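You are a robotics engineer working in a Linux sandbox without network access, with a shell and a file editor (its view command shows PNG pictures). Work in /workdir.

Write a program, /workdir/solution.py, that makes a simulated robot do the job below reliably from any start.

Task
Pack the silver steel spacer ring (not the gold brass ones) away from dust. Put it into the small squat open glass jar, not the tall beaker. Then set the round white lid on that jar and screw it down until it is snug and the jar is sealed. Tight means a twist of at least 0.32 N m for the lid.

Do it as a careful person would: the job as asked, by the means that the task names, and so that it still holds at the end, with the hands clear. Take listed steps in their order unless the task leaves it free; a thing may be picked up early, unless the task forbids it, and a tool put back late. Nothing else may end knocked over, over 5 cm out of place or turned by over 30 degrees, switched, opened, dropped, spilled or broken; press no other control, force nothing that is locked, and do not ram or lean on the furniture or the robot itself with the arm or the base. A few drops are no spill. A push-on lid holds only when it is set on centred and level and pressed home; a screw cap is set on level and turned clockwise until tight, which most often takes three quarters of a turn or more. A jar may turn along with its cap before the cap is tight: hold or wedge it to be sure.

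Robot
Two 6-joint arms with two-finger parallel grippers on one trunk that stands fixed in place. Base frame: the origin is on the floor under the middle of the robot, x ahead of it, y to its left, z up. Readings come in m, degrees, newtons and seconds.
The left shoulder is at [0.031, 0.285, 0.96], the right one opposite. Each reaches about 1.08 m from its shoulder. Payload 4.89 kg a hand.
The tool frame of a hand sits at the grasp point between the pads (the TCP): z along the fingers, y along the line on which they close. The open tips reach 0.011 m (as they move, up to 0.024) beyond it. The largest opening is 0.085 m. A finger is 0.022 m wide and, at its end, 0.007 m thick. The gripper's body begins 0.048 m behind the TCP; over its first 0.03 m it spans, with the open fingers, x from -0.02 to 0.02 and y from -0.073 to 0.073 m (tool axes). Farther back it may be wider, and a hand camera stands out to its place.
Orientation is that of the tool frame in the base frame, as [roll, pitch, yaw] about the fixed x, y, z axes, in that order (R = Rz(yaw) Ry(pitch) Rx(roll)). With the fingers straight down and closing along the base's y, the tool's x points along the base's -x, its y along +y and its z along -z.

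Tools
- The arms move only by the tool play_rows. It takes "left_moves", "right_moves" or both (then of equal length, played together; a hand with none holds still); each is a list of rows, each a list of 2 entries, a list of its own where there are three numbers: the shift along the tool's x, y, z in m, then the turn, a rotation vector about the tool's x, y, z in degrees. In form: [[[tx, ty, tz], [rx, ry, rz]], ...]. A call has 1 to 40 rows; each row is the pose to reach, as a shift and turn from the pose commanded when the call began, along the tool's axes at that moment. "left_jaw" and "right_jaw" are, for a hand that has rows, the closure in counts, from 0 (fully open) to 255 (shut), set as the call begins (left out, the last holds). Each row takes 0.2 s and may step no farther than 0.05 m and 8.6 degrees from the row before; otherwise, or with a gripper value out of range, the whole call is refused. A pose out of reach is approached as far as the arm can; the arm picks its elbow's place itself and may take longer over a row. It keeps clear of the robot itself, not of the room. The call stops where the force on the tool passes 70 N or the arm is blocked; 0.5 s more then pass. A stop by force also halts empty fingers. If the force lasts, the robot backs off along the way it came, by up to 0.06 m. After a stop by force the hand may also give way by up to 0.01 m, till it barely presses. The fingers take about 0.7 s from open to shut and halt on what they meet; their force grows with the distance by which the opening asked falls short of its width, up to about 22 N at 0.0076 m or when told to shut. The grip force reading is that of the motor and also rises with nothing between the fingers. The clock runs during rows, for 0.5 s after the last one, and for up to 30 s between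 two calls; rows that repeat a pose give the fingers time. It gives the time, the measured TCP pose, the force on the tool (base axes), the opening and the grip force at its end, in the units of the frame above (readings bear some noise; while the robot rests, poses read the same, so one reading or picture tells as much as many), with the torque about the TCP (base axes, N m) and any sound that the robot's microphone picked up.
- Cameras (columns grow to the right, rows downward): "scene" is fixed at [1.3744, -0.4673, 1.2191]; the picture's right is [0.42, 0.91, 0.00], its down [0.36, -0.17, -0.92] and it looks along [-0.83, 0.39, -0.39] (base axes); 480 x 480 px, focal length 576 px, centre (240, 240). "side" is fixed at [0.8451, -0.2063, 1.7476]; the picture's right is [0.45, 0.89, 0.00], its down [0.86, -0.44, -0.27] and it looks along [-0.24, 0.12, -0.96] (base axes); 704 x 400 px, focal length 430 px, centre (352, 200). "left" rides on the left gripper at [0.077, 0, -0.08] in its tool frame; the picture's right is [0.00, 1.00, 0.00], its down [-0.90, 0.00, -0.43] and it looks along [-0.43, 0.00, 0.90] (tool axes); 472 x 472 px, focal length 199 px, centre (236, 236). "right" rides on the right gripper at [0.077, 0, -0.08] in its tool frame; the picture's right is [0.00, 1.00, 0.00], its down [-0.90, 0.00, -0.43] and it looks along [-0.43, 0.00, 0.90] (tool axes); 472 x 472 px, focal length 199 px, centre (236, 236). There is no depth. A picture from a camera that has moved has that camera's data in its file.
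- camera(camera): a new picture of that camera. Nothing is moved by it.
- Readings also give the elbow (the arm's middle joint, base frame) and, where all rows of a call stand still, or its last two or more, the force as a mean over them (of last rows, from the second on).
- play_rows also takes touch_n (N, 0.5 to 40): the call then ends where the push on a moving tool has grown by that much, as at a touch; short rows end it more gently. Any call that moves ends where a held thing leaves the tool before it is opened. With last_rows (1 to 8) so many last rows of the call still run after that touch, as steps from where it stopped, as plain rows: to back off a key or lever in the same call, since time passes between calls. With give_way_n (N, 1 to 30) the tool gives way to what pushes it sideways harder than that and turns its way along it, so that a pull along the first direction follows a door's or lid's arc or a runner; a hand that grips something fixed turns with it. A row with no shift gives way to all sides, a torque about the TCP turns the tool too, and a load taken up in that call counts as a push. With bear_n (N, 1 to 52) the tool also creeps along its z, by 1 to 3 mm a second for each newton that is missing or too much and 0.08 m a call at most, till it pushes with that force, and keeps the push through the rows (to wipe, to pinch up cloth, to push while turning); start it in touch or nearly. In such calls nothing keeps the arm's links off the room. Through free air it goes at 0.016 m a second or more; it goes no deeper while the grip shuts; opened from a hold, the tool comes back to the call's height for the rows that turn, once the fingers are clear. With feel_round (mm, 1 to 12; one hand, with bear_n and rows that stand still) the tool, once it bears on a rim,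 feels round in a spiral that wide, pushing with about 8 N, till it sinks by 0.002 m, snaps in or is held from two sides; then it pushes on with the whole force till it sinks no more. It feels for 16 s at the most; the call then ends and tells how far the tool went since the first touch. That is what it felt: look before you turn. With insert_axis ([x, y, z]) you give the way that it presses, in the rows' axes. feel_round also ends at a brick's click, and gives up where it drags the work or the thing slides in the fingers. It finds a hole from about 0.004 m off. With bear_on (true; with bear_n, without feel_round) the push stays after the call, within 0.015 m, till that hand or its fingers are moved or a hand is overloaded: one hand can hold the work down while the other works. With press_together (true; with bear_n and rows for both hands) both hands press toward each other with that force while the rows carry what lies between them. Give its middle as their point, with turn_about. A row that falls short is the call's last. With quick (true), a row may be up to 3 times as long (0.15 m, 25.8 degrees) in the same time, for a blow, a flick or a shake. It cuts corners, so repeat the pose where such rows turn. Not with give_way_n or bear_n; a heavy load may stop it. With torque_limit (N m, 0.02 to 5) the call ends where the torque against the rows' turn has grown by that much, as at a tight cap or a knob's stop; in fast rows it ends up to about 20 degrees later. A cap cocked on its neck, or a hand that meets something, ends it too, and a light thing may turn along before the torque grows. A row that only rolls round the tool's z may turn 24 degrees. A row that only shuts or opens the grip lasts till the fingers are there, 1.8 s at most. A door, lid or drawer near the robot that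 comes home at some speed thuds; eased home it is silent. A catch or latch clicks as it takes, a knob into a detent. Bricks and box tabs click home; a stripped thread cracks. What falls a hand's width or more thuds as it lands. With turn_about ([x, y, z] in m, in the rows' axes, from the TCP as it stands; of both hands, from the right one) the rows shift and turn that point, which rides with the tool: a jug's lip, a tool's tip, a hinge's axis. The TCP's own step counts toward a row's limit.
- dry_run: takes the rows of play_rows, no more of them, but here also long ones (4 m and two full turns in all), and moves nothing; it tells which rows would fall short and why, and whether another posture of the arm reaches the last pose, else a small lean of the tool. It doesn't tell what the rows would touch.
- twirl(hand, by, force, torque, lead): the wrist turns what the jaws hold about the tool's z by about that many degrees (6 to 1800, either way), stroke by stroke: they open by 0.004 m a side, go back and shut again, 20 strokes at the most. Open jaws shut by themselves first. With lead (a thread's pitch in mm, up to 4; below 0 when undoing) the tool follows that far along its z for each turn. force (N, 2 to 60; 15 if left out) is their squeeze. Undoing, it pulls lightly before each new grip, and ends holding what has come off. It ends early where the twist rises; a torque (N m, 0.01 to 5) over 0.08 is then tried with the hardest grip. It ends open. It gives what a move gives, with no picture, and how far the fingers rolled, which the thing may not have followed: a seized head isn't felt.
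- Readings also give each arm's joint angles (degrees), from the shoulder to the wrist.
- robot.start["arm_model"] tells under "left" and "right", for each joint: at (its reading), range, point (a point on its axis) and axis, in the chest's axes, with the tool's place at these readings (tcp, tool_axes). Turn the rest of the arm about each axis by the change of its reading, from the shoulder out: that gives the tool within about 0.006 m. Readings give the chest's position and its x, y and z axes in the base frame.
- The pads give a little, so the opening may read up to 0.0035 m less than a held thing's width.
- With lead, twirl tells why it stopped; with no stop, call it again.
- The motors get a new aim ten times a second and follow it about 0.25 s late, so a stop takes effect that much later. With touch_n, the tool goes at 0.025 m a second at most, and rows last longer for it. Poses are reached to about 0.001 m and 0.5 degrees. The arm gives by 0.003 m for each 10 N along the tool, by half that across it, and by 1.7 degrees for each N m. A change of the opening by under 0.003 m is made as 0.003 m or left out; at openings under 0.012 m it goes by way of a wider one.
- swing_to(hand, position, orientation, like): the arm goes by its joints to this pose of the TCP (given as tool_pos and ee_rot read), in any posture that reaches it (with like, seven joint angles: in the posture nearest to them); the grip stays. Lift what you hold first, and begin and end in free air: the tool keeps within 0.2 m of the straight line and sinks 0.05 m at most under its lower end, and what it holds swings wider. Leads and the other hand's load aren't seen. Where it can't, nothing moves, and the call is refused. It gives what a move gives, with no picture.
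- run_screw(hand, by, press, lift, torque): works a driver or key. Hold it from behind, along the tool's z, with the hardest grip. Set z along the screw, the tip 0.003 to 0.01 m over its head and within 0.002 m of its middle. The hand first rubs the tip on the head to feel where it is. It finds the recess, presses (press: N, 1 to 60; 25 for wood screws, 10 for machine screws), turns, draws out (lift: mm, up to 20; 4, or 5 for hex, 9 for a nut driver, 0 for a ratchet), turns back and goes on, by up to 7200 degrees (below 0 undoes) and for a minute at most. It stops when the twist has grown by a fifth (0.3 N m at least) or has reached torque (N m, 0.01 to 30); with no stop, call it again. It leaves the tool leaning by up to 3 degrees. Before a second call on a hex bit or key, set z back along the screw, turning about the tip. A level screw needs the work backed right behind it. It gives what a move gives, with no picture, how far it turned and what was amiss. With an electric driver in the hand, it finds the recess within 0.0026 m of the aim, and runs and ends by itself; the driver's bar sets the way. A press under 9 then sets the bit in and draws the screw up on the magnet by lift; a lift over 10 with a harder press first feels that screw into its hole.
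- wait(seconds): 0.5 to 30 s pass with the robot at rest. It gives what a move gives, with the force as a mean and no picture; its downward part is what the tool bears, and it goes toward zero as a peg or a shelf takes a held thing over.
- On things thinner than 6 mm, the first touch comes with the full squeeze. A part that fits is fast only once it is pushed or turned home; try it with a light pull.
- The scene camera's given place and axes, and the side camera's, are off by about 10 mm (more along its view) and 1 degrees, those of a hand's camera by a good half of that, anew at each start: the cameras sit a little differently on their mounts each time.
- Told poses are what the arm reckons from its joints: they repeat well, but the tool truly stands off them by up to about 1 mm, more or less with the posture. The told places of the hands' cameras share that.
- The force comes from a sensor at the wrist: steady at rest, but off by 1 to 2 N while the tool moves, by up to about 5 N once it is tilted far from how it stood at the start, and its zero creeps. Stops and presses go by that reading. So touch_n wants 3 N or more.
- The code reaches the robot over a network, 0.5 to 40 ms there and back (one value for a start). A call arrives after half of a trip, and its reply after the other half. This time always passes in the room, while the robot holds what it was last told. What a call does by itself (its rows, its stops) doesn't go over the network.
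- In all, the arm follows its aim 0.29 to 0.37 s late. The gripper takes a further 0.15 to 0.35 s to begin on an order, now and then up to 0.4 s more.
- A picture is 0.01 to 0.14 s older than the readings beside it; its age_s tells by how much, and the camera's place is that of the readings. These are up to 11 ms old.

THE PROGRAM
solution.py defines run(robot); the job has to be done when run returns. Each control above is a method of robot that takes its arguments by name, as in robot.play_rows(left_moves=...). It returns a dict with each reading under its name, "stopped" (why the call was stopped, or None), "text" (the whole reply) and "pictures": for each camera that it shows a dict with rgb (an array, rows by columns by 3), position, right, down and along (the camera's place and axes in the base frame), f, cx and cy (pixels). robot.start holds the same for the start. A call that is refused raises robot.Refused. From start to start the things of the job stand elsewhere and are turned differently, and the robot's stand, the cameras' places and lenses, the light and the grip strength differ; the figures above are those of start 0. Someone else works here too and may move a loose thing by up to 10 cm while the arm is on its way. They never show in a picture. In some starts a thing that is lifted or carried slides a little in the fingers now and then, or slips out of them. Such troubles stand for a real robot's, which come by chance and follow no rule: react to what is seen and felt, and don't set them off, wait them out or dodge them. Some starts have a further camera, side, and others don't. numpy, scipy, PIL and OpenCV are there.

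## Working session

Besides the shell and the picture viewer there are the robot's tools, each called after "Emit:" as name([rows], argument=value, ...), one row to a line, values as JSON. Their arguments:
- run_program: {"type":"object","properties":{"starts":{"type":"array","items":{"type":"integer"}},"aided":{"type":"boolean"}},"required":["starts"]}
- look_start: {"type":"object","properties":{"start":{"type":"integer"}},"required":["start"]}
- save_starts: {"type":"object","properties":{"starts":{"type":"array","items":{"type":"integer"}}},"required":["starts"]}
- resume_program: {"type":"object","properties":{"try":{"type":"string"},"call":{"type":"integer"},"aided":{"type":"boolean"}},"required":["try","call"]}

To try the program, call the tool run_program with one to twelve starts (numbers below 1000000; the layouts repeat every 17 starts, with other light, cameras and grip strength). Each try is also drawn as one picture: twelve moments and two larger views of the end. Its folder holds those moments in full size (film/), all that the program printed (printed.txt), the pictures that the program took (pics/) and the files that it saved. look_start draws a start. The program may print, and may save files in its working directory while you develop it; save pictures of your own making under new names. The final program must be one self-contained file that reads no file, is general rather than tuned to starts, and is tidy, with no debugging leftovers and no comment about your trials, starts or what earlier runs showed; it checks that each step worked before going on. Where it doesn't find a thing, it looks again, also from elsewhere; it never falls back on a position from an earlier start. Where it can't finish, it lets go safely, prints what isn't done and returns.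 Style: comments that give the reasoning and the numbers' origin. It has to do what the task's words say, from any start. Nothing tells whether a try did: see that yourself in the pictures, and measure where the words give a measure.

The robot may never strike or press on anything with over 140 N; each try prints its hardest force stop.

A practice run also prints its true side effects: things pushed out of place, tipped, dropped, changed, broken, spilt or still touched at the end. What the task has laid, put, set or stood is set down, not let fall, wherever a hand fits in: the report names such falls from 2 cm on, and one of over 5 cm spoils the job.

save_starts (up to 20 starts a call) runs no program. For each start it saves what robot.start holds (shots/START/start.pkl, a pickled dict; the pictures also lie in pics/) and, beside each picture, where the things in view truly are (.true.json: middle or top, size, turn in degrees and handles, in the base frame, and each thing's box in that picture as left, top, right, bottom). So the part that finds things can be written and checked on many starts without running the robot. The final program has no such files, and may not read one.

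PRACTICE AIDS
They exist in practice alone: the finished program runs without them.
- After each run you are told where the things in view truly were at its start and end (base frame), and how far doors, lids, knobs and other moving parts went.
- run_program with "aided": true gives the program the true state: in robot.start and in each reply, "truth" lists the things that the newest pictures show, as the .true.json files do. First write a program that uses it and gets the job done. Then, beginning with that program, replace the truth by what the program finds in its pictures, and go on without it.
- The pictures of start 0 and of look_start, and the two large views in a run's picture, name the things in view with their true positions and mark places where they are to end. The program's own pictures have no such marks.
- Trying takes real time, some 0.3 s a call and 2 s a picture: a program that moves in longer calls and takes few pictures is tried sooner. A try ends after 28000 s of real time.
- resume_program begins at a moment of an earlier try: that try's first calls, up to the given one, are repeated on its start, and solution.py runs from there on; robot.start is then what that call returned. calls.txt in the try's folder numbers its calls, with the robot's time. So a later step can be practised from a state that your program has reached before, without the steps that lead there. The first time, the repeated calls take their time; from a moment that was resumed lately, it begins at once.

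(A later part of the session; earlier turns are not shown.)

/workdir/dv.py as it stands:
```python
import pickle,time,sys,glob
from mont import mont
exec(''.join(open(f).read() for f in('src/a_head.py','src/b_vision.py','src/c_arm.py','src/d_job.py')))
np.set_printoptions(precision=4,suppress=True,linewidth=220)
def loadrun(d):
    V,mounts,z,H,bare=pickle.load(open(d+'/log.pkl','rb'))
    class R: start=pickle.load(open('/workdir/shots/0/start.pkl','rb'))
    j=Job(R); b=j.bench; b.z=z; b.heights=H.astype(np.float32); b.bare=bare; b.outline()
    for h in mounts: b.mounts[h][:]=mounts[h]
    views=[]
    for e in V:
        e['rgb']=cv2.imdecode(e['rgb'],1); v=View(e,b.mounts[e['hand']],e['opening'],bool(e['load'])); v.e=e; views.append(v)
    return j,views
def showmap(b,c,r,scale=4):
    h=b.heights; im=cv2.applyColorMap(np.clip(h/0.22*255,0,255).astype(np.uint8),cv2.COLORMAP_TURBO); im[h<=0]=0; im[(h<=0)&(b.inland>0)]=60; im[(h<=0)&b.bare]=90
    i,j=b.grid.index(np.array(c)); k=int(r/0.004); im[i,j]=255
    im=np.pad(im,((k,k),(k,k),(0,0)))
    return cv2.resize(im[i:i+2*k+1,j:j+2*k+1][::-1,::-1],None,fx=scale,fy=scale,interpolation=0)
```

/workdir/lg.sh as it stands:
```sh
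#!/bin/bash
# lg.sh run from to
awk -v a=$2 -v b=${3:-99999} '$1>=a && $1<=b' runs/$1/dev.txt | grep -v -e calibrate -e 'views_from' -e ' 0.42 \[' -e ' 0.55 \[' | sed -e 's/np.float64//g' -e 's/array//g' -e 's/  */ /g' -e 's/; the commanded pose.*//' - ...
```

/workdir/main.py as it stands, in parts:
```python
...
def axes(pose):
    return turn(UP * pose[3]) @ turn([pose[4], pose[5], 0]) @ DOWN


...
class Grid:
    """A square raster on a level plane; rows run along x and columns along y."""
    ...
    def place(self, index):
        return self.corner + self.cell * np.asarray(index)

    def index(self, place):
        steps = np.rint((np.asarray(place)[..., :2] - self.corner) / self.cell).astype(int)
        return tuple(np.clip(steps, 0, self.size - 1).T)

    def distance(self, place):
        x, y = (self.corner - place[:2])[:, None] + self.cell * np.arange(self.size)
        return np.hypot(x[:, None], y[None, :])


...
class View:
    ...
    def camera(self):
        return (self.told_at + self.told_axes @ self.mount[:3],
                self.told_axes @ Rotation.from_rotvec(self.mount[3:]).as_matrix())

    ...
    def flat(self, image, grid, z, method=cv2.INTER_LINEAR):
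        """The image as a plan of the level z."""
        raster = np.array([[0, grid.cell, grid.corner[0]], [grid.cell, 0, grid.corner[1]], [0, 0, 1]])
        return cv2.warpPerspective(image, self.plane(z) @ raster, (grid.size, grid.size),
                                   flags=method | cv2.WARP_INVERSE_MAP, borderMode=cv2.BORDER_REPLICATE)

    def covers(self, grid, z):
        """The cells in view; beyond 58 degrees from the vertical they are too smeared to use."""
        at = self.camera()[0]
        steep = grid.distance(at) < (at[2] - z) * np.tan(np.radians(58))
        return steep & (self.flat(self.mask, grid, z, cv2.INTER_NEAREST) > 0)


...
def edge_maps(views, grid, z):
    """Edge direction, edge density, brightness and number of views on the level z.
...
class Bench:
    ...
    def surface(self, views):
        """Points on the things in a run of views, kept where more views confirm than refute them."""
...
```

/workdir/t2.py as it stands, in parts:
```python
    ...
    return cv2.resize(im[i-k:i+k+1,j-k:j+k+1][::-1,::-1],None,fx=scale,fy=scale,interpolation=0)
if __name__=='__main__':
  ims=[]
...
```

Emit:
run_program(starts=[1,2,3,4,5,6,7,8,9,10,11,13], aided=true)

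```text
start 1: the program ran to its end; ended at 608 s after 299 calls; force stops 0; side effects: none; picture: runs/018_start1/film.png
truly, at the start (base frame, m): steel spacer middle [0.81, 0.083, 0.765], turned 175.0 degrees; crystal jar middle [0.895, 0.172, 0.786], turned -150.0 degrees; upper mirror knob middle [1.067, -0.182, 0.862], turned to 0.0 degrees (shut 0.0, open 120.0); lid middle [0.95, -0.02, 0.766], turned -90.0 degrees
truly, at the end (base frame, m): steel spacer middle [0.893, 0.175, 0.769], turned 172.0 degrees; crystal jar middle [0.895, 0.172, 0.786], turned -153.0 degrees
truly, parts that move: upper mirror knob turns from 0 (shut) to 120 (open) degrees: 0 at the start, 0 to 0 on the way, 0 at the end; lower mirror knob turns from 0 (shut) to 120 (open) degrees: 0 at the start, 0 to 0 on the way, 0 at the end
Once more: the steel spacer has been moved
The spacer is in the jar; the lid was turned 261 degrees, to 0.49 N m.
Once more: the left arm stopped short (stopped in row 5 (left hand): the held thing left the tool; the commanded pose is now the measured one)

start 2: the program ran to its end; ended at 398 s after 203 calls; force stops 0; side effects: none; picture: runs/018_start2/film.png
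truly, at the start (base frame, m): steel spacer middle [0.752, -0.091, 0.765], turned 114.0 degrees; crystal jar middle [0.801, 0.032, 0.786], turned 120.0 degrees; upper mirror knob middle [1.017, -0.132, 0.862], turned to 0.0 degrees (shut 0.0, open 120.0); cured mirror middle [0.983, -0.3, 0.768], turned -98.0 degrees
truly, at the end (base frame, m): steel spacer middle [0.802, 0.03, 0.769], turned 100.0 degrees; crystal jar middle [0.803, 0.031, 0.786], turned 107.0 degrees
truly, parts that move: upper mirror knob turns from 0 (shut) to 120 (open) degrees: 0 at the start, 0 to 0 on the way, 0 at the end; lower mirror knob turns from 0 (shut) to 120 (open) degrees: 0 at the start, 0 to 0 on the way, 0 at the end; waveplate lever turns from 0 (shut) to 46 (open) degrees: -0 at the start, -0 to -0 on the way, -0 at the end; curing box drawer slides from 0 (shut) to 135 (open) mm: 0 at the start, 0 to 0 on the way, 0 at the end
The spacer is in the jar; the lid was turned 279 degrees, to 0.58 N m.

start 3: the program ran to its end; ended at 495 s after 249 calls; force stops 0; side effects: none; picture: runs/018_start3/film.png
truly, at the start (base frame, m): steel spacer middle [0.802, -0.276, 0.765], turned 43.0 degrees; crystal jar middle [0.924, -0.121, 0.786], turned 81.0 degrees
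truly, at the end (base frame, m): steel spacer middle [0.923, -0.12, 0.769], turned 53.0 degrees; crystal jar middle [0.924, -0.121, 0.786], turned 66.0 degrees
truly, parts that move: upper mirror knob turns from 0 (shut) to 120 (open) degrees: 0 at the start, 0 to 0 on the way, 0 at the end; lower mirror knob turns from 0 (shut) to 120 (open) degrees: 0 at the start, 0 to 0 on the way, 0 at the end; waveplate lever turns from 0 (shut) to 46 (open) degrees: -0 at the start, -0 to -0 on the way, -0 at the end; filter wheel turns from 0 (shut) to 270 (open) degrees: 0 at the start, 0 to 0 on the way, 0 at the end
The spacer is in the jar; the lid was turned 275 degrees, to 0.49 N m.
Once more: the right arm stopped short (stopped in row 5 (right hand): the held thing left the tool; the commanded pose is now the measured one)

start 4: the program ran to its end; ended at 382 s after 188 calls; force stops 0; side effects: none; picture: runs/018_start4/film.png
truly, at the start (base frame, m): steel spacer middle [0.78, -0.084, 0.765], turned -83.0 degrees; crystal jar middle [0.81, 0.025, 0.786], turned 100.0 degrees
truly, at the end (base frame, m): steel spacer middle [0.808, 0.024, 0.769], turned 4.0 degrees; crystal jar middle [0.809, 0.023, 0.786], turned 100.0 degrees
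truly, parts that move: upper mirror knob turns from 0 (shut) to 120 (open) degrees: 0 at the start, 0 to 0 on the way, 0 at the end; lower mirror knob turns from 0 (shut) to 120 (open) degrees: 0 at the start, 0 to 0 on the way, 0 at the end; waveplate lever turns from 0 (shut) to 46 (open) degrees: -0 at the start, -0 to -0 on the way, -0 at the end
The spacer is in the jar; the lid was turned 262 degrees, to 0.50 N m.

start 5: the program ran to its end; ended at 525 s after 265 calls; force stops 0; side effects: none; picture: runs/018_start5/film.png
truly, at the start (base frame, m): steel spacer middle [0.588, -0.1, 0.765], turned -19.0 degrees; crystal jar middle [0.246, 0.15, 0.786], turned 131.0 degrees; lid middle [0.535, 0.585, 0.943], turned -90.0 degrees; upper mirror knob middle [0.517, -0.032, 0.862], turned to 0.0 degrees (shut 0.0, open 120.0); lower mirror knob middle [0.541, -0.008, 0.828], turned to 0.0 degrees (shut 0.0, open 120.0); lab beaker middle [0.535, 0.49, 0.807], turned -90.0 degrees; waveplate lever middle [0.564, -0.229, 0.854], turned to -0.0 degrees (shut 0.0, open 46.0); deionised water bottle middle [0.535, 0.585, 0.854], turned -90.0 degrees; thumbscrew middle [0.508, 0.333, 0.775], turned -90.0 degrees; medium optical post middle [0.6, 0.07, 0.79], turned -90.0 degrees; sensor dust cap middle [0.771, -0.051, 0.845], turned -90.0 degrees; thumbscrew middle [0.532, 0.31, 0.775], turned -90.0 degrees; acrylic cleaner dish middle [0.621, 0.463, 0.772], turned -90.0 degrees; wiping sponge middle [0.61, 0.335, 0.776]; screw tray middle [0.52, 0.3, 0.771], turned -90.0 degrees; thumbscrew middle [0.508, 0.287, 0.775], turned -90.0 degrees
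truly, at the end (base frame, m): steel spacer middle [0.243, 0.148, 0.769], turned -45.0 degrees; crystal jar middle [0.247, 0.151, 0.786], turned 133.0 degrees; lid middle [0.535, 0.585, 0.943], turned -90.0 degrees; beam shutter middle [0.56, -0.492, 0.865], slid to 0.0 (shut 0.0, open 0.025); filter wheel middle [0.584, -0.418, 0.845], turned to 0.0 degrees (shut 0.0, open 270.0); lab beaker middle [0.535, 0.49, 0.807], turned -90.0 degrees; deionised water bottle middle [0.535, 0.585, 0.854], turned -90.0 degrees; waveplate lever middle [0.564, -0.229, 0.854], turned to -0.0 degrees (shut 0.0, open 46.0); thumbscrew middle [0.508, 0.333, 0.775], turned -90.0 degrees; hex key middle [0.485, -0.34, 0.762], turned -90.0 degrees; thumbscrew middle [0.532, 0.31, 0.775], turned -90.0 degrees; beam block on its post middle [0.72, -0.41, 0.825], turned 0.0 degrees; thumbscrew middle [0.508, 0.287, 0.775], turned -90.0 degrees; screw tray middle [0.52, 0.3, 0.771], turned -90.0 degrees; wiping sponge middle [0.61, 0.335, 0.776]; acrylic cleaner dish middle [0.621, 0.463, 0.772], turned -90.0 degrees
truly, parts that move: upper mirror knob turns from 0 (shut) to 120 (open) degrees: 0 at the start, 0 to 0 on the way, 0 at the end; lower mirror knob turns from 0 (shut) to 120 (open) degrees: 0 at the start, 0 to 0 on the way, 0 at the end; waveplate lever turns from 0 (shut) to 46 (open) degrees: -0 at the start, -0 to -0 on the way, -0 at the end; vent valve knob turns from 0 (shut) to 90 (open) degrees: 0 at the start, 0 to 0 on the way, 0 at the end; meter power button slides from 0 (shut) to 4 (open) mm: -0 at the start, -0 to -0 on the way, -0 at the end; beam shutter slides from 0 (shut) to 25 (open) mm: 0 at the start, 0 to 0 on the way, 0 at the end; filter wheel turns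 from 0 (shut) to 270 (open) degrees: 0 at the start, 0 to 0 on the way, 0 at the end
The spacer is in the jar; the lid was turned 263 degrees, to 0.49 N m.

start 6: the program ran to its end; ended at 423 s after 209 calls; force stops 0; side effects: none; picture: runs/018_start6/film.png
truly, at the start (base frame, m): steel spacer middle [0.969, -0.378, 0.765], turned 160.0 degrees; crystal jar middle [0.807, 0.077, 0.786], turned -142.0 degrees
truly, at the end (base frame, m): steel spacer middle [0.806, 0.077, 0.769], turned 150.0 degrees; crystal jar middle [0.806, 0.077, 0.786], turned -141.0 degrees
truly, parts that move: upper mirror knob turns from 0 (shut) to 120 (open) degrees: 0 at the start, 0 to 0 on the way, 0 at the end; lower mirror knob turns from 0 (shut) to 120 (open) degrees: 0 at the start, 0 to 0 on the way, 0 at the end; waveplate lever turns from 0 (shut) to 46 (open) degrees: -0 at the start, -0 to -0 on the way, -0 at the end; filter wheel turns from 0 (shut) to 270 (open) degrees: 0 at the start, 0 to 0 on the way, 0 at the end; beam shutter slides from 0 (shut) to 25 (open) mm: 0 at the start, 0 to 0 on the way, 0 at the end
The spacer is in the jar; the lid was turned 262 degrees, to 0.51 N m.

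start 7: the program ran to its end; ended at 421 s after 210 calls; force stops 0; side effects: none; picture: runs/018_start7/film.png
truly, at the start (base frame, m): steel spacer middle [0.795, -0.254, 0.765], turned -78.0 degrees; crystal jar middle [0.815, 0.098, 0.786], turned 19.0 degrees
truly, at the end (base frame, m): steel spacer middle [0.814, 0.095, 0.769], turned -46.0 degrees; crystal jar middle [0.814, 0.095, 0.786], turned 19.0 degrees
truly, parts that move: upper mirror knob turns from 0 (shut) to 120 (open) degrees: 0 at the start, 0 to 0 on the way, 0 at the end; lower mirror knob turns from 0 (shut) to 120 (open) degrees: 0 at the start, 0 to 0 on the way, 0 at the end; waveplate lever turns from 0 (shut) to 46 (open) degrees: -0 at the start, -0 to -0 on the way, -0 at the end
The spacer is in the jar; the lid was turned 265 degrees, to 0.54 N m.

start 8: the program ran to its end; ended at 554 s after 273 calls; force stops 0; side effects: none; picture: runs/018_start8/film.png
truly, at the start (base frame, m): steel spacer middle [0.961, 0.631, 0.765], turned -15.0 degrees; crystal jar middle [0.594, 0.59, 0.786], turned 158.0 degrees
truly, at the end (base frame, m): steel spacer middle [0.596, 0.59, 0.769], turned -54.0 degrees; crystal jar middle [0.594, 0.589, 0.786], turned 159.0 degrees; lid middle [0.594, 0.589, 0.81], turned 50.0 degrees
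truly, parts that move: upper mirror knob turns from 0 (shut) to 120 (open) degrees: 0 at the start, 0 to 0 on the way, 0 at the end; lower mirror knob turns from 0 (shut) to 120 (open) degrees: 0 at the start, 0 to 0 on the way, 0 at the end; waveplate lever turns from 0 (shut) to 46 (open) degrees: -0 at the start, -0 to -0 on the way, -0 at the end; filter wheel turns from 0 (shut) to 270 (open) degrees: 0 at the start, 0 to 0 on the way, 0 at the end; beam shutter slides from 0 (shut) to 25 (open) mm: 0 at the start, 0 to 0 on the way, 0 at the end
Once more: the left arm stopped short (stopped in row 5 (left hand): the held thing left the tool; the commanded pose is now the measured one)
The spacer is in the jar; the lid was turned 275 degrees, to 0.50 N m.

start 9: the program ran to its end; ended at 1529 s after 836 calls; force stops 0; side effects: none; picture: runs/018_start9/film.png
truly, at the start (base frame, m): steel spacer middle [0.907, -0.165, 0.765], turned 14.0 degrees; crystal jar middle [0.791, 0.223, 0.786], turned -9.0 degrees
truly, at the end (base frame, m): steel spacer middle [0.804, 0.221, 0.769], turned -2.0 degrees; crystal jar middle [0.803, 0.221, 0.786], turned -9.0 degrees
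truly, parts that move: upper mirror knob turns from 0 (shut) to 120 (open) degrees: 0 at the start, 0 to 0 on the way, 0 at the end; lower mirror knob turns from 0 (shut) to 120 (open) degrees: 0 at the start, 0 to 0 on the way, 0 at the end; waveplate lever turns from 0 (shut) to 46 (open) degrees: -0 at the start, -0 to -0 on the way, -0 at the end; filter wheel turns from 0 (shut) to 270 (open) degrees: 0 at the start, 0 to 0 on the way, 0 at the end; beam shutter slides from 0 (shut) to 25 (open) mm: 0 at the start, 0 to 0 on the way, 0 at the end; vent valve knob turns from 0 (shut) to 90 (open) degrees: 0 at the start, 0 to 0 on the way, 0 at the end; bath start button slides from 0 (shut) to 4 (open) mm: -0 at the start, -0 to -0 on the way, -0 at the end; bath timer dial turns from 0 (shut) to 180 (open) degrees: 0 at the start, 0 to 0 on the way, 0 at the end
Once more: the right arm stopped short (stopped in row 8 (right hand): the held thing left the tool; the commanded pose is now the measured one)
Once more: the left arm stopped short (stopped in row 6 (left hand): the held thing left the tool; the commanded pose is now the measured one)
Once more: the left arm stopped short (stopped in row 5 (left hand): the held thing left the tool; the commanded pose is now the measured one)
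Once more: the left arm stopped short (stopped in row 5 (left hand): the held thing left the tool; the commanded pose is now the measured one)
Once more: the lid has been moved
Once more: the lid did not settle on the jar
Once more: the lid did not settle on the jar
Stopped: the jar with its lid was not found. Not done: setting the lid on, screwing the lid tight, putting the jar back.

start 10: the program ran to its end; ended at 663 s after 373 calls; force stops 0; side effects: none; picture: runs/018_start10/film.png
truly, at the start (base frame, m): steel spacer middle [0.929, -0.075, 0.765], turned -118.0 degrees; crystal jar middle [0.798, 0.199, 0.786], turned -177.0 degrees
truly, at the end (base frame, m): steel spacer middle [0.769, 0.039, 0.773], turned 145.0 degrees; crystal jar middle [0.798, 0.199, 0.786], turned -177.0 degrees
truly, parts that move: upper mirror knob turns from 0 (shut) to 120 (open) degrees: 0 at the start, 0 to 0 on the way, 0 at the end; lower mirror knob turns from 0 (shut) to 120 (open) degrees: 0 at the start, 0 to 0 on the way, 0 at the end; waveplate lever turns from 0 (shut) to 46 (open) degrees: -0 at the start, -0 to -0 on the way, -0 at the end; vent valve knob turns from 0 (shut) to 90 (open) degrees: 0 at the start, 0 to 0 on the way, 0 at the end; pump line valve knob turns from 0 (shut) to 90 (open) degrees: 0 at the start, 0 to 0 on the way, 0 at the end; pump button slides from 0 (shut) to 4 (open) mm: -0 at the start, -0 to -0 on the way, -0 at the end
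Once more: the right arm stopped short (stopped in row 5 (right hand): the held thing left the tool; the commanded pose is now the measured one)
Once more: the right arm stopped short (stopped in row 6 (right hand): the held thing left the tool; the commanded pose is now the measured one)
Stopped: the steel spacer was not found. Not done: putting the spacer in the jar, setting the lid on, screwing the lid tight, putting the jar back.

start 11: the program ran to its end; ended at 878 s after 441 calls; force stops 0; side effects: none; picture: runs/018_start11/film.png
truly, at the start (base frame, m): steel spacer middle [0.908, -0.154, 0.765], turned 51.0 degrees; crystal jar middle [0.983, 0.333, 0.786], turned -131.0 degrees
truly, at the end (base frame, m): steel spacer middle [0.984, 0.341, 0.769], turned 74.0 degrees; crystal jar middle [0.986, 0.333, 0.786], turned -132.0 degrees
truly, parts that move: upper mirror knob turns from 0 (shut) to 120 (open) degrees: 0 at the start, 0 to 0 on the way, 0 at the end; lower mirror knob turns from 0 (shut) to 120 (open) degrees: 0 at the start, 0 to 0 on the way, 0 at the end; waveplate lever turns from 0 (shut) to 46 (open) degrees: -0 at the start, -0 to -0 on the way, -0 at the end; pump line valve knob turns from 0 (shut) to 90 (open) degrees: 0 at the start, 0 to 0 on the way, 0 at the end; vent valve knob turns from 0 (shut) to 90 (open) degrees: 0 at the start, 0 to 0 on the way, 0 at the end; pump button slides from 0 (shut) to 4 (open) mm: -0 at the start, -0 to -0 on the way, -0 at the end
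Once more: the left arm stopped short (stopped in row 6 (left hand): the held thing left the tool; the commanded pose is now the measured one)
Once more: the jaws missed the steel spacer
Once more: the left arm stopped short (stopped in row 6 (left hand): the held thing left the tool; the commanded pose is now the measured one)
Once more: the right arm stopped short (None)
The spacer is in the jar; the lid was turned 261 degrees, to 0.50 N m.
Once more: the left arm stopped short (stopped in row 5 (left hand): the held thing left the tool; the commanded pose is now the measured one)
Once more: the left arm stopped short (stopped in row 8 (left hand): the held thing left the tool; the commanded pose is now the measured one)

start 13: the program ran to its end; ended at 606 s after 292 calls; force stops 0; side effects: none; picture: runs/018_start13/film.png
truly, at the start (base frame, m): steel spacer middle [0.829, -0.194, 0.765], turned -169.0 degrees; crystal jar middle [0.946, 0.084, 0.786], turned 105.0 degrees
truly, at the end (base frame, m): steel spacer middle [0.946, 0.084, 0.769], turned -148.0 degrees; crystal jar middle [0.948, 0.084, 0.786], turned 102.0 degrees
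truly, parts that move: upper mirror knob turns from 0 (shut) to 120 (open) degrees: 0 at the start, 0 to 0 on the way, 0 at the end; lower mirror knob turns from 0 (shut) to 120 (open) degrees: 0 at the start, 0 to 0 on the way, 0 at the end; waveplate lever turns from 0 (shut) to 46 (open) degrees: -0 at the start, -0 to -0 on the way, -0 at the end
Once more: the jaws missed the steel spacer
Once more: the spacer is not seen in the jar
The spacer is in the jar; the lid was turned 261 degrees, to 0.48 N m.
```

```bash
cd /workdir; for d in runs/018_start*; do grep -B2 'left the tool' $d/dev.txt | grep -v -e '! ' | sed -e 's/  */ /g' -e 's/; the commanded.*//' -e 's/stopped in row/row/' | cut -c1-150 | sed "s/^/${d#runs/018_start} /"; done | grep -v -e '--$'; grep -h INHAND runs/018_start*/dev.txt | cut -c8- | sed 's/  */ /g' | tr '\n' ';'
```

```text
1  531.7 > set_down left [0.8954 0.1731]
1  531.7 > travel left [ 0.8956 0.1731 0.8115 -7.4651 0. 0. ]
1  533.5 play l 8 {} [0.8949 0.1712 0.8403] [-179.8, 0.0, 172.3] F [0.4, 1.2, 3.9] Tz -0.01 w 0.0 19.5 ['row 5 (left hand): the held thing left the tool
10  181.5 play r 1 {'right_jaw': 255} [ 0.9243 -0.0748 0.7875] [179.9, 19.7, -167.1] F [0.0, -1.0, 0.3] Tz 0.07 w 0.0245 37.3 
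10  181.5 = felt_at ((np.float64(0.7593405026217461),), np.float64(0.7593)) cpu 0.1
10  183.1 play r 7 {} [ 0.9061 -0.0787 0.8555] [179.9, 19.7, -167.1] F [0.1, -0.7, -0.3] Tz 0.06 w 0.0 29.4 ['row 5 (right hand): the held thing left the
10  244.6 play r 7 {} [ 0.8972 -0.0853 0.8625] [-180.0, 19.9, -167.3] F [0.5, -0.6, 0.1] Tz 0.06 w 0.0245 37.0 
10  244.6 > travel right [ 0.8055 0.204 0.8875 31.0123 0. -20. ] False
10  246.2 play r 17 {} [0.8634 0.0208 0.8722] [-179.6, 19.9, -160.8] F [-0.3, -1.2, 0.5] Tz 0.08 w 0.0 27.7 ['heard: thud', 'row 6 (right hand): the held
11  178.2 play l 1 {'left_jaw': 255} [ 0.9023 -0.1509 0.7886] [180.0, 29.9, 155.1] F [-0.2, 0.5, -0.6] Tz -0.03 w 0.0244 22.0 
11  178.2 = felt_at ((np.float64(0.7601880034549622),), np.float64(0.7602)) cpu 0.1
11  179.8 play l 7 {} [ 0.8705 -0.1361 0.8636] [180.0, 30.1, 155.1] F [-0.7, 0.5, 0.0] Tz -0.04 w 0.0 17.8 ['row 6 (left hand): the held thing left the t
11  347.7 play l 3 {} [ 0.9355 -0.0856 0.7883] [-179.8, 30.1, 159.0] F [-0.1, 0.6, -0.3] Tz -0.05 w 0.036 0.0 
11  348.9 play l 1 {'left_jaw': 255} [ 0.9356 -0.0856 0.7885] [-179.8, 30.1, 159.0] F [0.1, 0.6, 0.5] Tz -0.05 w 0.0244 21.9 
11  350.6 play l 7 {} [ 0.9034 -0.0725 0.863 ] [-179.8, 30.1, 159.0] F [0.0, 0.7, -0.2] Tz -0.06 w 0.0 17.5 ['row 6 (left hand): the held thing left the 
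11  680.6 > set_down left [0.9855 0.3327]
11  680.6 > travel left [ 0.9845 0.3326 0.814 3.6112 0. -10. ]
11  682.4 play l 14 {} [0.8897 0.2479 0.843 ] [-179.9, 9.6, 177.2] F [0.1, 1.3, -0.8] Tz -0.06 w 0.0096 1.9 ['row 5 (left hand): the held thing left the 
11  768.5 > set_down left [0.9855 0.3327]
11  768.5 > travel left [ 0.9843 0.3326 0.8136 3.6112 0. -10. ]
11  770.7 play l 14 {} [0.9395 0.2978 0.843 ] [179.8, 9.8, -179.4] F [0.0, 0.8, -0.8] Tz -0.04 w 0.0232 2.3 ['row 8 (left hand): the held thing left the 
3  418.4 play r 3 {} [ 0.8394 -0.1207 0.7985] [179.8, 10.2, -167.7] F [-0.2, -1.0, 0.8] Tz 0.04 w 0.0637 0.0 
3  420.2 play r 1 {'right_jaw': 255} [ 0.8394 -0.1206 0.7986] [179.8, 10.3, -167.7] F [-0.1, -0.8, 0.8] Tz 0.03 w 0.0515 29.8 
3  421.5 play r 5 {} [ 0.8391 -0.1205 0.8142] [179.8, 10.3, -167.7] F [-0.2, -0.6, 0.3] Tz 0.02 w 0.0432 6.2 ['row 5 (right hand): the held thing left t
8  180.0 play l 1 {'left_jaw': 255} [0.9578 0.6238 0.788 ] [179.9, 29.8, -117.5] F [0.1, 0.2, -0.3] Tz 0.01 w 0.0244 21.4 
8  180.0 = felt_at ((np.float64(0.7596880034549622),), np.float64(0.7597)) cpu 0.1
8  181.5 play l 7 {} [0.9458 0.6003 0.8478] [179.9, 29.8, -117.5] F [0.5, 0.2, -0.4] Tz 0.02 w 0.0 15.7 ['row 5 (left hand): the held thing left the too
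9  181.2 play r 7 {} [ 0.8815 -0.1693 0.8637] [179.8, 19.7, -172.2] F [0.2, 0.4, -1.3] Tz -0.02 w 0.0248 21.9 
9  181.2 > travel right [ 0.799 0.2287 0.8884 32.3604 0. -20. ] False
9  183.6 play r 21 {} [ 0.8483 -0.0101 0.8743] [179.8, 19.9, -162.7] F [-0.2, 0.0, -0.5] Tz 0.0 w 0.0 16.6 ['row 8 (right hand): the held thing left the
9  275.0 play l 3 {} [ 0.8591 -0.0407 0.788 ] [180.0, 10.0, 159.1] F [-0.7, -0.1, 0.0] Tz 0.02 w 0.036 0.0 
9  276.2 play l 1 {'left_jaw': 255} [ 0.8591 -0.0407 0.788 ] [180.0, 10.0, 159.1] F [-0.5, -0.2, -0.1] Tz 0.01 w 0.0248 21.3 
9  277.7 play l 7 {} [ 0.85 -0.0368 0.8637] [180.0, 10.1, 159.1] F [-0.6, -0.1, 0.1] Tz 0.03 w 0.0 17.0 ['row 6 (left hand): the held thing left the too
9  346.2 play l 3 {} [ 0.8561 -0.0357 0.7884] [-179.9, 9.6, 159.4] F [-0.5, 0.2, 0.1] Tz 0.02 w 0.036 0.0 
9  347.4 play l 1 {'left_jaw': 255} [ 0.8561 -0.0356 0.7885] [-179.8, 9.6, 159.4] F [-0.5, -0.1, 0.3] Tz 0.02 w 0.0245 22.0 
9  348.7 play l 7 {} [ 0.8483 -0.0324 0.8532] [-179.9, 9.7, 159.4] F [-0.8, 0.1, 0.1] Tz 0.01 w 0.0 17.7 ['row 5 (left hand): the held thing left the to
9  497.0 play l 7 {} [0.9271 0.0365 0.8626] [-179.7, 19.6, 165.5] F [-0.9, 0.6, 0.8] Tz 0.01 w 0.0435 21.8 
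9  497.0 > travel left [ 0.8558 0.2164 0.8688 -6.05 0. -20. ] False
9  498.4 play l 12 {} [0.9002 0.1054 0.865 ] [179.9, 20.0, 168.6] F [-1.3, 0.0, 1.3] Tz 0.05 w 0.0248 2.2 ['row 5 (left hand): the held thing left the t
 INHAND steel spacer [-0.1 -0.8 0.1] tilt 0; INHAND lid [ 0.1 -0.9 -0.2] tilt 0; INHAND steel spacer [1.5 0.4 1. ] tilt 3; INHAND lid [ 0.7 -0.2 -0.7] tilt 2; INHAND steel spacer [ 1. -0.3 1.1] tilt 2; INHAND lid [0.6 0.2 0.1] tilt 1; INHAND steel spacer [ 1.4 -0. 1.2] tilt 0; INHAND steel spacer [-0.6 0.2 0.3] tilt 0; INHAND lid [-0.7 0.5 -0.1] tilt 0; INHAND steel spacer [ 1.2 -0.2 -0.4] tilt 1; INHAND lid [ 0.1 0.5 -0.1] tilt 0; INHAND steel spacer [0.2 0.3 0.1] tilt 0; INHAND lid [ 1.1 -0.2 0.8] tilt 0; INHAND steel spacer [ 1.6 -1.1 1.4] tilt 1; INHAND lid [ 1.2 -0.9 1.6] tilt 0; INHAND steel spacer [ 0.7 0.2 -0.3] tilt 0; INHAND lid [ 0.9 -0.4 -0.5] tilt 1; INHAND steel spacer [-0.5 -0.1 -0.3] tilt 0; INHAND lid [1.2 0.1 0.2] tilt 1; INHAND steel spacer [-0.2 -0.6 0.7] tilt 1; INHAND lid [-0.3 -0.4 0.9] tilt 179; INHAND lid [ 0.5 -0.4 0.5] tilt 180; INHAND lid [ 2.3 -0.7 -16.5] tilt 121;
```

View /workdir/runs/018_start9/film.png

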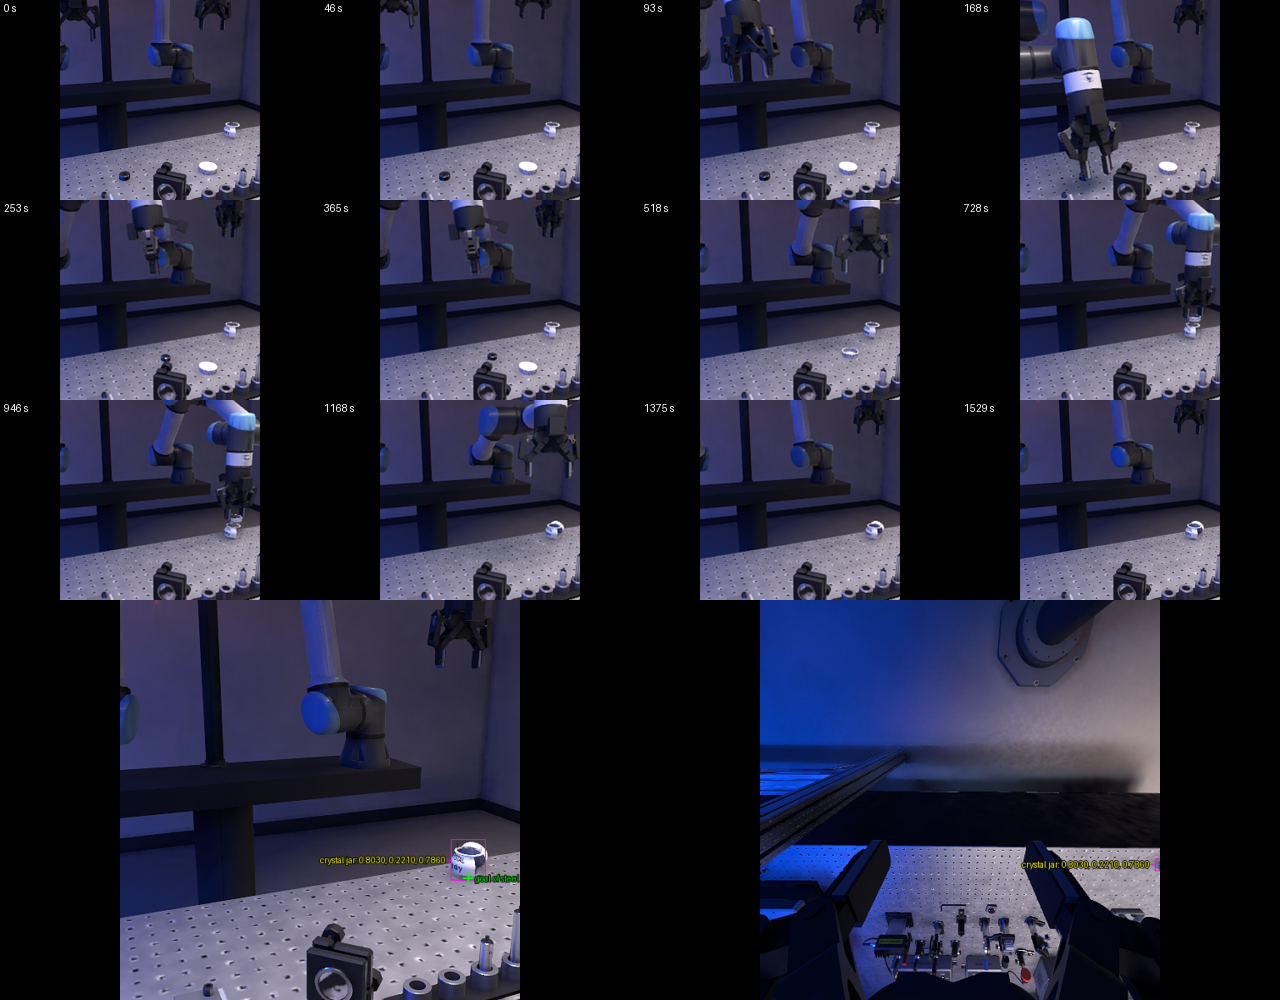

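```bash
cd /workdir; cat > t14.py <<'E'
from dv import *
def crops(j,V,sel,c,h,r=0.04,px=140):
    g=Grid(c,r,2*r/px); return [np.clip((v.flat(v.rgb,g,j.bench.z+h)[:px,:px]/255.)**0.7*255,0,255).astype(np.uint8)[...,::-1] for v in sel]
rows=[]
for d,name,t0,h in(('runs/018_start9','lid',440,0.013),('runs/018_start9','lid',499,0.013),('runs/018_start10','steel spacer',247,0.012),('runs/018_start10','steel spacer',280,0.012),('runs/018_start10','steel spacer',184,0.012)):
    j,V=loadrun(d); sel=[v for v in V if v.e['t']>t0 and v.e['tag']=='views_from'][:9]
    T=sel[-1].e['T'][name]; print(d,sel[0].e['t'],T['centre'],T['tilt'],T['yaw'],sel[0].e['pose'][:3])
    rows.append(np.hstack(crops(j,V,sel,np.array(T['centre']),h)))
cv2.imwrite('v/m.png',np.vstack(rows))
E
python3 t14.py; W=150 ./lg.sh 018_start9 498 620 | grep -v play
```

```text
runs/018_start9 447.4 [0.95, 0.03, 0.766] 0 -90.0 [0.8775 0.0654 0.9898]
runs/018_start9 509.5 [0.882, 0.081, 0.766] 180 -161.0 [0.8646 0.1191 0.9903]
runs/018_start10 262.5 [0.769, 0.039, 0.773] 90 145.0 [0.8308 0.0397 0.989 ]
runs/018_start10 280.5 [0.769, 0.039, 0.773] 90 145.0 [0.8308 0.0394 0.9888]
runs/018_start10 195.3 [0.923, -0.08, 0.765] 0 -124.0 [ 0.8727 -0.0931  0.99  ]
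 498.4 ! travel Hitch('the left arm stopped short (row 5 (left hand): the held thing left the tool
 498.4 ! sight Hitch('the left arm stopped short (row 5 (left hand): the held thing left the tool
 498.4 ! cover Hitch('the left arm stopped short (row 5 (left hand): the held thing left the tool
 498.4 > let_go
 498.4 > forget lid [0.9032 0.1048 0.838 ]
 499.9 > cover
 499.9 > scan [0.9032 0.1048]
 501.9 > travel left [ 0.8652 0.119 0.9902 119.5096 -6.4279 7.6604]
 527.4 > scan [0.8825 0.0823]
 538.0 > travel left [ 0.845 0.0977 0.9902 -162.3154 6.4279 7.6604]
 558.9 see lid 9 0.03 [('0.36', 'ERR 0.4 1.1')]
 558.9 = plan_carry ('left', ([ 0.8824, 0.0821, 0.785 , -43.3318, 0. , 0. ]), (0.0132))
 558.9 > pick left lid [ 0.8824 0.0821 0.785 -43.3318 0. 0. ]
 570.5 > travel left [ 0.9005 0.065 0.835 -43.3318 0. 0. ] False
 577.5 see lid 1 0.008 []
 577.5 > forget lid [0.8824 0.0821]
 577.5 = sight ('lid', None, 'cer [0.792 0.223 0.769] y-1 t0 jar [0.791 0.222 0.786] y-9 t0 lid [0.882 0.081 0.766] y-161 t180')
 577.5 ! pick Hitch('the lid has been moved')
 577.5 ! cover Hitch('the lid has been moved')
 577.5 > let_go
 579.6 > cover
 579.6 > scan [0.8824 0.0821]
 581.0 > travel left [ 0.8448 0.0975 0.9902 -162.3318 6.4279 7.6604]
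 605.5 see lid 9 0.03 [('0.35', 'ERR 0.5 1.1')]
 605.5 = plan_carry ('left', ([ 0.8825, 0.0821, 0.785 , -18.3312, 0. , 0. ]), (0.0165))
 605.5 > pick left lid [ 0.8825 0.0821 0.785 -18.3312 0. 0. ]
```

View /workdir/v/m.png

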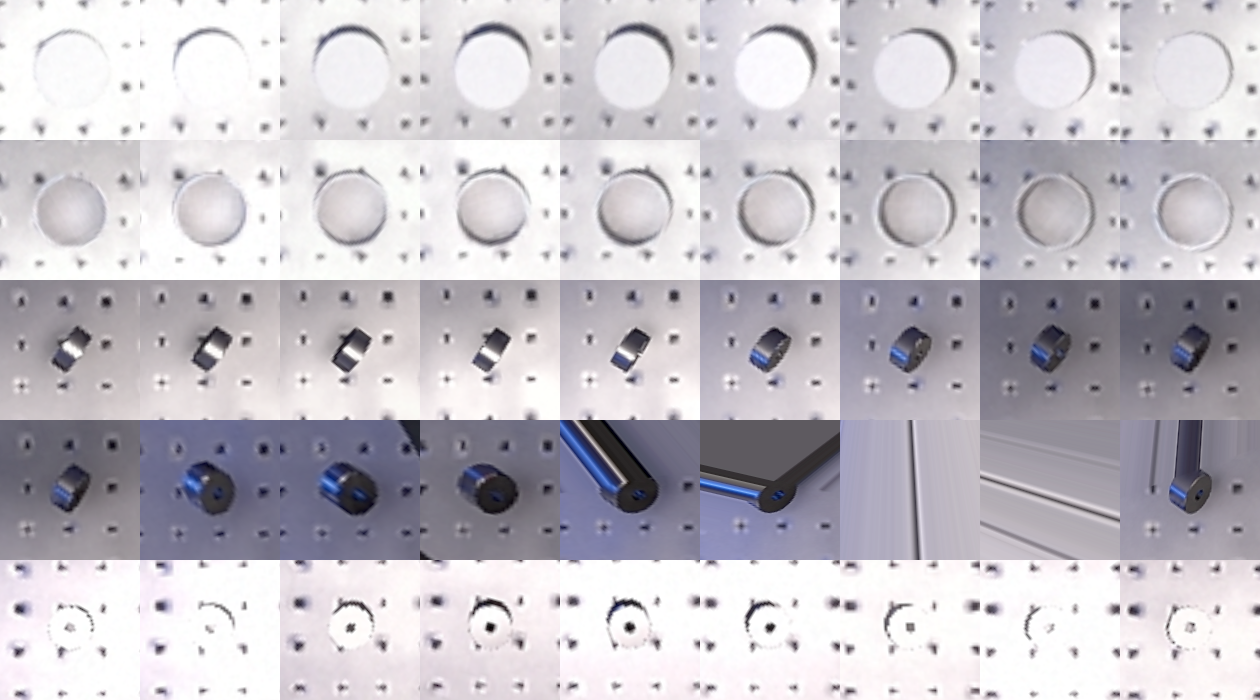

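```bash
cd /workdir; grep -B6 -A1 "! pack Hitch('the spacer is not seen" runs/018_start13/dev.txt | sed 's/  */ /g' | cut -c1-190; grep -B7 -m1 "stopped short (None)" runs/018_start11/dev.txt | sed 's/  */ /g' | cut -c1-260; for d in runs/018_start*; do echo -n "${d#runs/018_start}: "; grep -e ' 1 0.0[01]' $d/dev.txt | sed -e 's/.*see //' -e 's/steel spacer/S/;s/jar with its lid/C/;s/jar/J/;s/lid/L/' -e "s/ 1 0.008//; s/[][(',)]//g; s/ERR //" | tr '\n' '|'; echo; done
```

```text
 295.4 play l 3 {} [0.9421 0.0853 0.8404] [179.8, 20.3, 168.1] F [0.3, -0.2, 0.0] Tz -0.02 w 0.0239 22.7 
 295.4 > release left 0.05
 296.7 play l 1 {'left_jaw': 147} [0.9421 0.0852 0.8405] [179.8, 19.8, 168.1] F [0.1, 0.0, 0.0] Tz -0.02 w 0.0364 0.1 
 298.4 play l 5 {} [0.9297 0.0881 0.8902] [179.8, 19.8, 168.1] F [0.4, -0.1, 0.1] Tz -0.03 w 0.0364 0.1 
 298.4 see steel spacer 1 0.014 [('0.41', 'ERR -6.6 2.9')]
 298.4 > forget steel spacer [0.9459 0.0846]
 298.4 ! pack Hitch('the spacer is not seen in the jar')
 298.4 > let_go
 555.8 play r 1 {'right_jaw': 0} [ 0.4802 -0.4207 1.0892] [179.9, 0.1, -180.0] F [0.9, 0.5, 0.2] Tz -0.01 w 0.0853 0.2 
 555.8 > travel right [ 0.829 0.1912 0.8663 218.473 0. 70. ] True
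 561.5 play l 25 {} [0.4803 0.4199 1.09 ] [-179.9, 0.0, -179.9] F [0.8, 0.9, -1.1] Tz -0.03 w 0.0636 0.1 
 561.5 > fold right True
 563.1 play r 5 {} [ 0.4801 -0.4197 1.09 ] [179.9, 0.1, -180.0] F [0.3, 0.7, 0.8] Tz -0.01 w 0.0853 0.0 
 567.1 swin r 0 {} [ 0.6402 -0.4195 1.09 ] [179.2, -70.0, 0.6] F [2.3, 0.0, 1.3] Tz 0.02 w 0.0853 0.0 
 574.5 play r 34 {} [0.8265 0.1922 0.8695] [179.9, -70.3, 38.4] F [1.4, -0.1, 1.4] Tz 0.14 w 0.0853 0.0 
 574.5 ! travel Hitch('the right arm stopped short (None)')
1: S 0.30 0.812 0.090|S 0.78 0.1 1.0|J 0.76 -1.0 1.0|S 1 0.014 0.82 -0.5 2.1|L 0.74 0.4 1.1|J 0.75 -1.2 1.0|C 0.44 0.4 1.1|C 0.43 0.8 1.1|C 0.68 -0.5 -0.7|C 0.53 -0.1 1.8|C 0.45 -0.0 1.0|C 0.49 0.7 0.7|
10: S 0.71 -0.9 0.8|S 0.58 -1.2 0.1|
11: S 0.90 1.1 -0.0|S 0.88 0.5 0.3|S 0.90 1.1 -0.1|S 0.91 1.3 -0.0|J 0.69 1.3 -0.0|S 1 0.014 0.80 1.0 -0.4|L 0.50 1.0 0.0|J 0.64 1.1 0.0|C 0.29 2.5 -0.3|C 0.21 1.4 0.2|C 0.65 -0.3 -0.7|C 0.64 1.6 0.3|C 0.38 -0.2 1.2|C 0.42 0.7 0.7|C 0.48 -1.0 -0.8|
13: S 0.90 0.8 0.4|S 0.88 1.0 0.7|J 0.67 -0.1 0.6|S 1 0.014 0.41 -6.6 2.9|L 0.81 1.0 0.4|J 0.62 0.3 0.2|C 0.36 1.5 -0.1|C 0.78 1.5 -0.1|C 0.72 -0.7 -0.3|C 0.51 0.2 0.3|C 0.44 0.8 0.4|
2: S 0.74 1.6 -0.5|J 0.73 1.0 -0.2|S 1 0.014 0.70 1.5 -0.1|L 0.52 1.8 -0.2|C 0.63 2.1 -0.7|C 0.59 -1.0 0.7|C 0.59 0.7 -1.0|
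3: S 0.77 -0.4 0.1|J 0.62 -1.4 0.1|S 1 0.014 0.79 -1.3 0.3|L 0.35 -1.0 0.0|J 0.69 -1.1 0.1|C 0.50 -0.9 0.5|C 0.46 -1.0 0.1|C 0.64 0.3 0.8|C 0.58 -0.4 0.2|C 0.51 -1.1 1.1|C 0.46 0.0 0.0|
4: S 0.80 0.0 -1.4|J 0.66 -0.0 -0.2|S 1 0.014 0.87 0.0 -1.0|L 0.46 0.4 -0.4|J 0.66 -0.9 -1.0|C 0.26 0.9 -0.7|C 0.45 -0.9 -1.4|C 0.45 -0.8 -0.1|
5: S 0.55 0.0 -0.4|J 0.68 -0.0 -0.5|S 1 0.014 0.77 0.4 -0.8|L 0.63 1.0 -0.3|J 0.82 0.1 0.9|C 0.57 -0.2 -0.2|C 0.79 -0.3 -1.5|C 0.66 -0.3 -0.6|C 0.41 0.9 0.4|C 0.47 0.6 -0.5|
6: S 0.82 1.4 1.6|J 0.68 0.8 1.2|S 1 0.014 0.68 0.9 1.5|L 0.62 0.5 1.9|J 0.66 0.3 0.6|C 0.22 -0.3 1.3|C 0.43 -1.1 0.9|C 0.44 0.9 0.5|
7: S 0.75 1.2 -0.2|J 0.57 0.8 -0.3|S 1 0.014 0.73 -0.7 -0.2|L 0.78 0.5 0.2|J 0.62 -0.3 -0.8|C 0.12 0.8 0.5|C 0.74 1.1 -0.1|C 0.53 -0.8 -1.0|
8: S 0.88 0.3 -0.8|S 0.87 0.8 -0.7|J 0.53 0.8 0.1|S 1 0.014 0.86 1.3 -0.4|L 0.64 1.9 -0.5|J 0.70 0.6 -0.7|C 0.63 1.1 0.6|C 0.56 0.5 0.7|C 0.73 -5.3 -3.2|C 0.78 0.7 -1.3|C 0.72 0.7 -0.3|
9: S 0.57 -0.6 -0.0|S 0.82 0.7 1.0|S 0.79 0.7 1.4|S 0.74 -1.0 0.7|J 0.69 0.4 0.3|S 1 0.014 0.61 0.5 0.9|L 0.49 1.1 0.8|L |L 0.18 0.5 0.5|J 0.70 0.5 1.0|L 0.18 -1.0 1.0|J 0.66 0.6 1.1|J 0.72 0.4 1.4|C |
```

```bash
cd /workdir; for d in runs/018_start*; do echo -n "${d#runs/018_start}:$(sed -n '/> cover/,/= seat/p' $d/dev.txt | grep feel_down | awk '{printf " %.4f",$4}' | cut -c1-60) | "; done; echo; cat > t15.py <<'E'
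from dv import *
def scans(d):
    j,V=loadrun(d); R=[]; cur=[]
    for v in V[20:]:
        if v.e['tag']=='views_from':
            cur.append(v)
            if len(cur)==9: R.append(cur); cur=[]
    return j,R
def dark(views,grid,z):
    _,_,light,count=edge_maps(views,grid,z+0.0125)
    half=int(0.03/grid.cell); r=grid.cell*np.hypot(*np.mgrid[-half:half+1,-half:half+1])
    core,ring=r<0.007,(r>0.018)&(r<0.028)
    return cv2.filter2D(light,-1,(ring/ring.sum()-core/core.sum()).astype(np.float32))*(count>=3)
def hollow(views,place,z):
    g=Grid(place,0.025,0.001); r=g.distance(place); off=g.place(np.indices(r.shape).transpose(1,2,0))-place; out=[]
    for v in views:
        if v.covers(g,z+0.013)[r<0.022].all():
            away=place-v.camera()[0][:2]; cos=off@away/np.linalg.norm(away)/np.maximum(r,1e-4)
            plan=v.flat(v.grey,g,z+0.013); rim=(r>0.015)&(r<0.019)
            out.append(plan[rim&(cos<-0.7)].mean()-plan[rim&(cos>0.7)].mean())
    return np.array(out)
if __name__=='__main__':
  for d in sorted(glob.glob('runs/018_start*')):
    j,R=scans(d); z=j.bench.z; o=[]
    for g in R[:12]:
        T=g[-1].e['T']; c=np.mean([v.e['pose'][:3]+axes(v.e['pose'])[:,2]*0.235 for v in g],0)[:2]
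        for n,t in T.items():
            p=np.array(t['centre'][:2])
            if np.linalg.norm(p-c)>0.1: continue
            if n=='lid':
                if t['centre'][2]<0.77: o.append('L%d:%.2f'%(t['tilt']>90,np.mean(hollow(g,p,z))))
                continue
            G=Grid(p,0.05,0.001); s=dark(g,G,z)*(G.distance(p)<0.016); k=np.unravel_index(s.argmax(),s.shape)
            inj=n!='crystal jar' or np.linalg.norm(np.array(T.get('steel spacer',{'centre':[0,0]})['centre'][:2])-p)<0.03
            o.append('%s%s:%.2f'%(n[0].upper(),('e%s'%np.round(1000*(G.place(k)-p)) if 45<t['tilt']<135 else '' if n!='crystal jar' else '+' if inj else '-'),s.max()))
    print(d[14:],' '.join(o))
E
python3 t15.py
```

```text
1: -0.0005 0.0049 0.0058 -0.0005 | 10: | 11: -0.0000 0.0005 | 13: 0.0001 0.0002 | 2: -0.0001 0.0067 0.0065 0.0058 0.0063 0.0066 0.0065 0.0000 | 3: -0.0002 -0.0000 | 4: -0.0001 -0.0000 | 5: 0.0001 0.0051 0.0051 0.0054 0.0052 0.0052 0.0051 0.0050 0.0 | 6: 0.0004 0.0003 | 7: 0.0002 -0.0001 | 8: 0.0003 0.0006 | 9: 0.0003 0.0005 0.0067 0.0066 0.0066 0.0066 0.0067 0.0067 0.0 | 
1 S:0.15 C-:0.16 S:0.38 S:0.22 L0:0.00 S:0.08 C+:0.06
10 S:0.21 C-:0.35 S:0.28 Se[-6.  4.]:0.95 L0:0.00 Se[-6.  4.]:1.12 C-:0.29
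11 S:0.11 C-:0.32 S:0.27 S:0.14 S:0.10 S:0.07 L0:0.01 S:0.15 C+:0.12 S:0.27 C+:0.19 S:0.32 C+:0.25 S:0.25 C+:0.15
13 S:0.24 C-:0.34 S:0.53 S:0.27 S:0.22 C+:0.29 L0:0.00
2 S:0.27 C-:0.38 L0:0.00
3 S:0.33 C-:0.49 L0:-0.00 S:0.16 C+:0.13
4 S:0.24 C-:0.55 L0:-0.00
5 S:0.03 C-:0.35 L0:-0.01
6 S:0.13 C-:0.18 L0:0.00
7 S:0.29 C-:0.24 L0:0.00 S:0.04 C+:0.05
8 S:0.09 C-:0.36 S:0.08 L0:0.00
9 S:0.09 C-:0.18 S:0.10 S:0.12 S:0.10 S:0.12 L0:0.01 L1:0.43 L1:0.48 L1:0.48 S:0.18 C+:0.19 L1:0.35 S:0.18 C+:0.19
```

```bash
cd /workdir; cat > t16.py <<'E'
from t15 import *
j,R=scans('runs/018_start10'); b=j.bench; p=np.array([0.769,0.039]); out=[]
for k,g in enumerate(R):
    T=g[-1].e['T']['steel spacer']; c=np.mean([v.e['pose'][:3]+axes(v.e['pose'])[:,2]*0.235 for v in g],0)[:2]
    if T['tilt']<45 or np.linalg.norm(c-p)>0.3: continue
    P=b.surface(g); P=P[(np.linalg.norm(P[:,:2]-p,axis=1)<0.04)&(P[:,2]>b.z+0.006)]
    G=Grid(p,0.04,0.0005); _,dens,light,_=edge_maps(g,G,b.z+0.0125); r=G.distance(p)
    d=np.clip(np.median(light[r>0.02])-light-0.15,0,0.3)*(r<0.02); idx=np.indices(d.shape).transpose(1,2,0)
    print(k,np.round(np.linalg.norm(c-p),3),len(P),np.round(1000*(np.median(P,0)-np.r_[p,b.z])) if len(P) else None,np.round(1000*(G.place((idx*d[...,None]).sum((0,1))/d.sum())-p),1))
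    im=np.zeros(d.shape); im[G.index(P)]=1
    out.append(np.vstack([np.exp(light)*220,dens*255,im*255]))
cv2.imwrite('v/m.png',np.clip(np.hstack(out),0,255))
E
python3 t16.py
```

```text
3 0.1 2951 [-2.  1. 15.] [-1.7  0.2]
4 0.278 9 [15. -8.  6.] [-0.9  1.9]
6 0.005 2283 [-2.  1. 15.] [-0.9  0.3]
7 0.278 2 [26. -4.  8.] [-0.9  1.3]
8 0.223 1665 [-5.  5. 15.] [-0.9  1.2]
14 0.005 2240 [-1.  0. 15.] [-0.8  0.3][ WARN:0@39.805] global loadsave.cpp:1063 imwrite_ Unsupported depth image for selected encoder is fallbacked to CV_8U.
```

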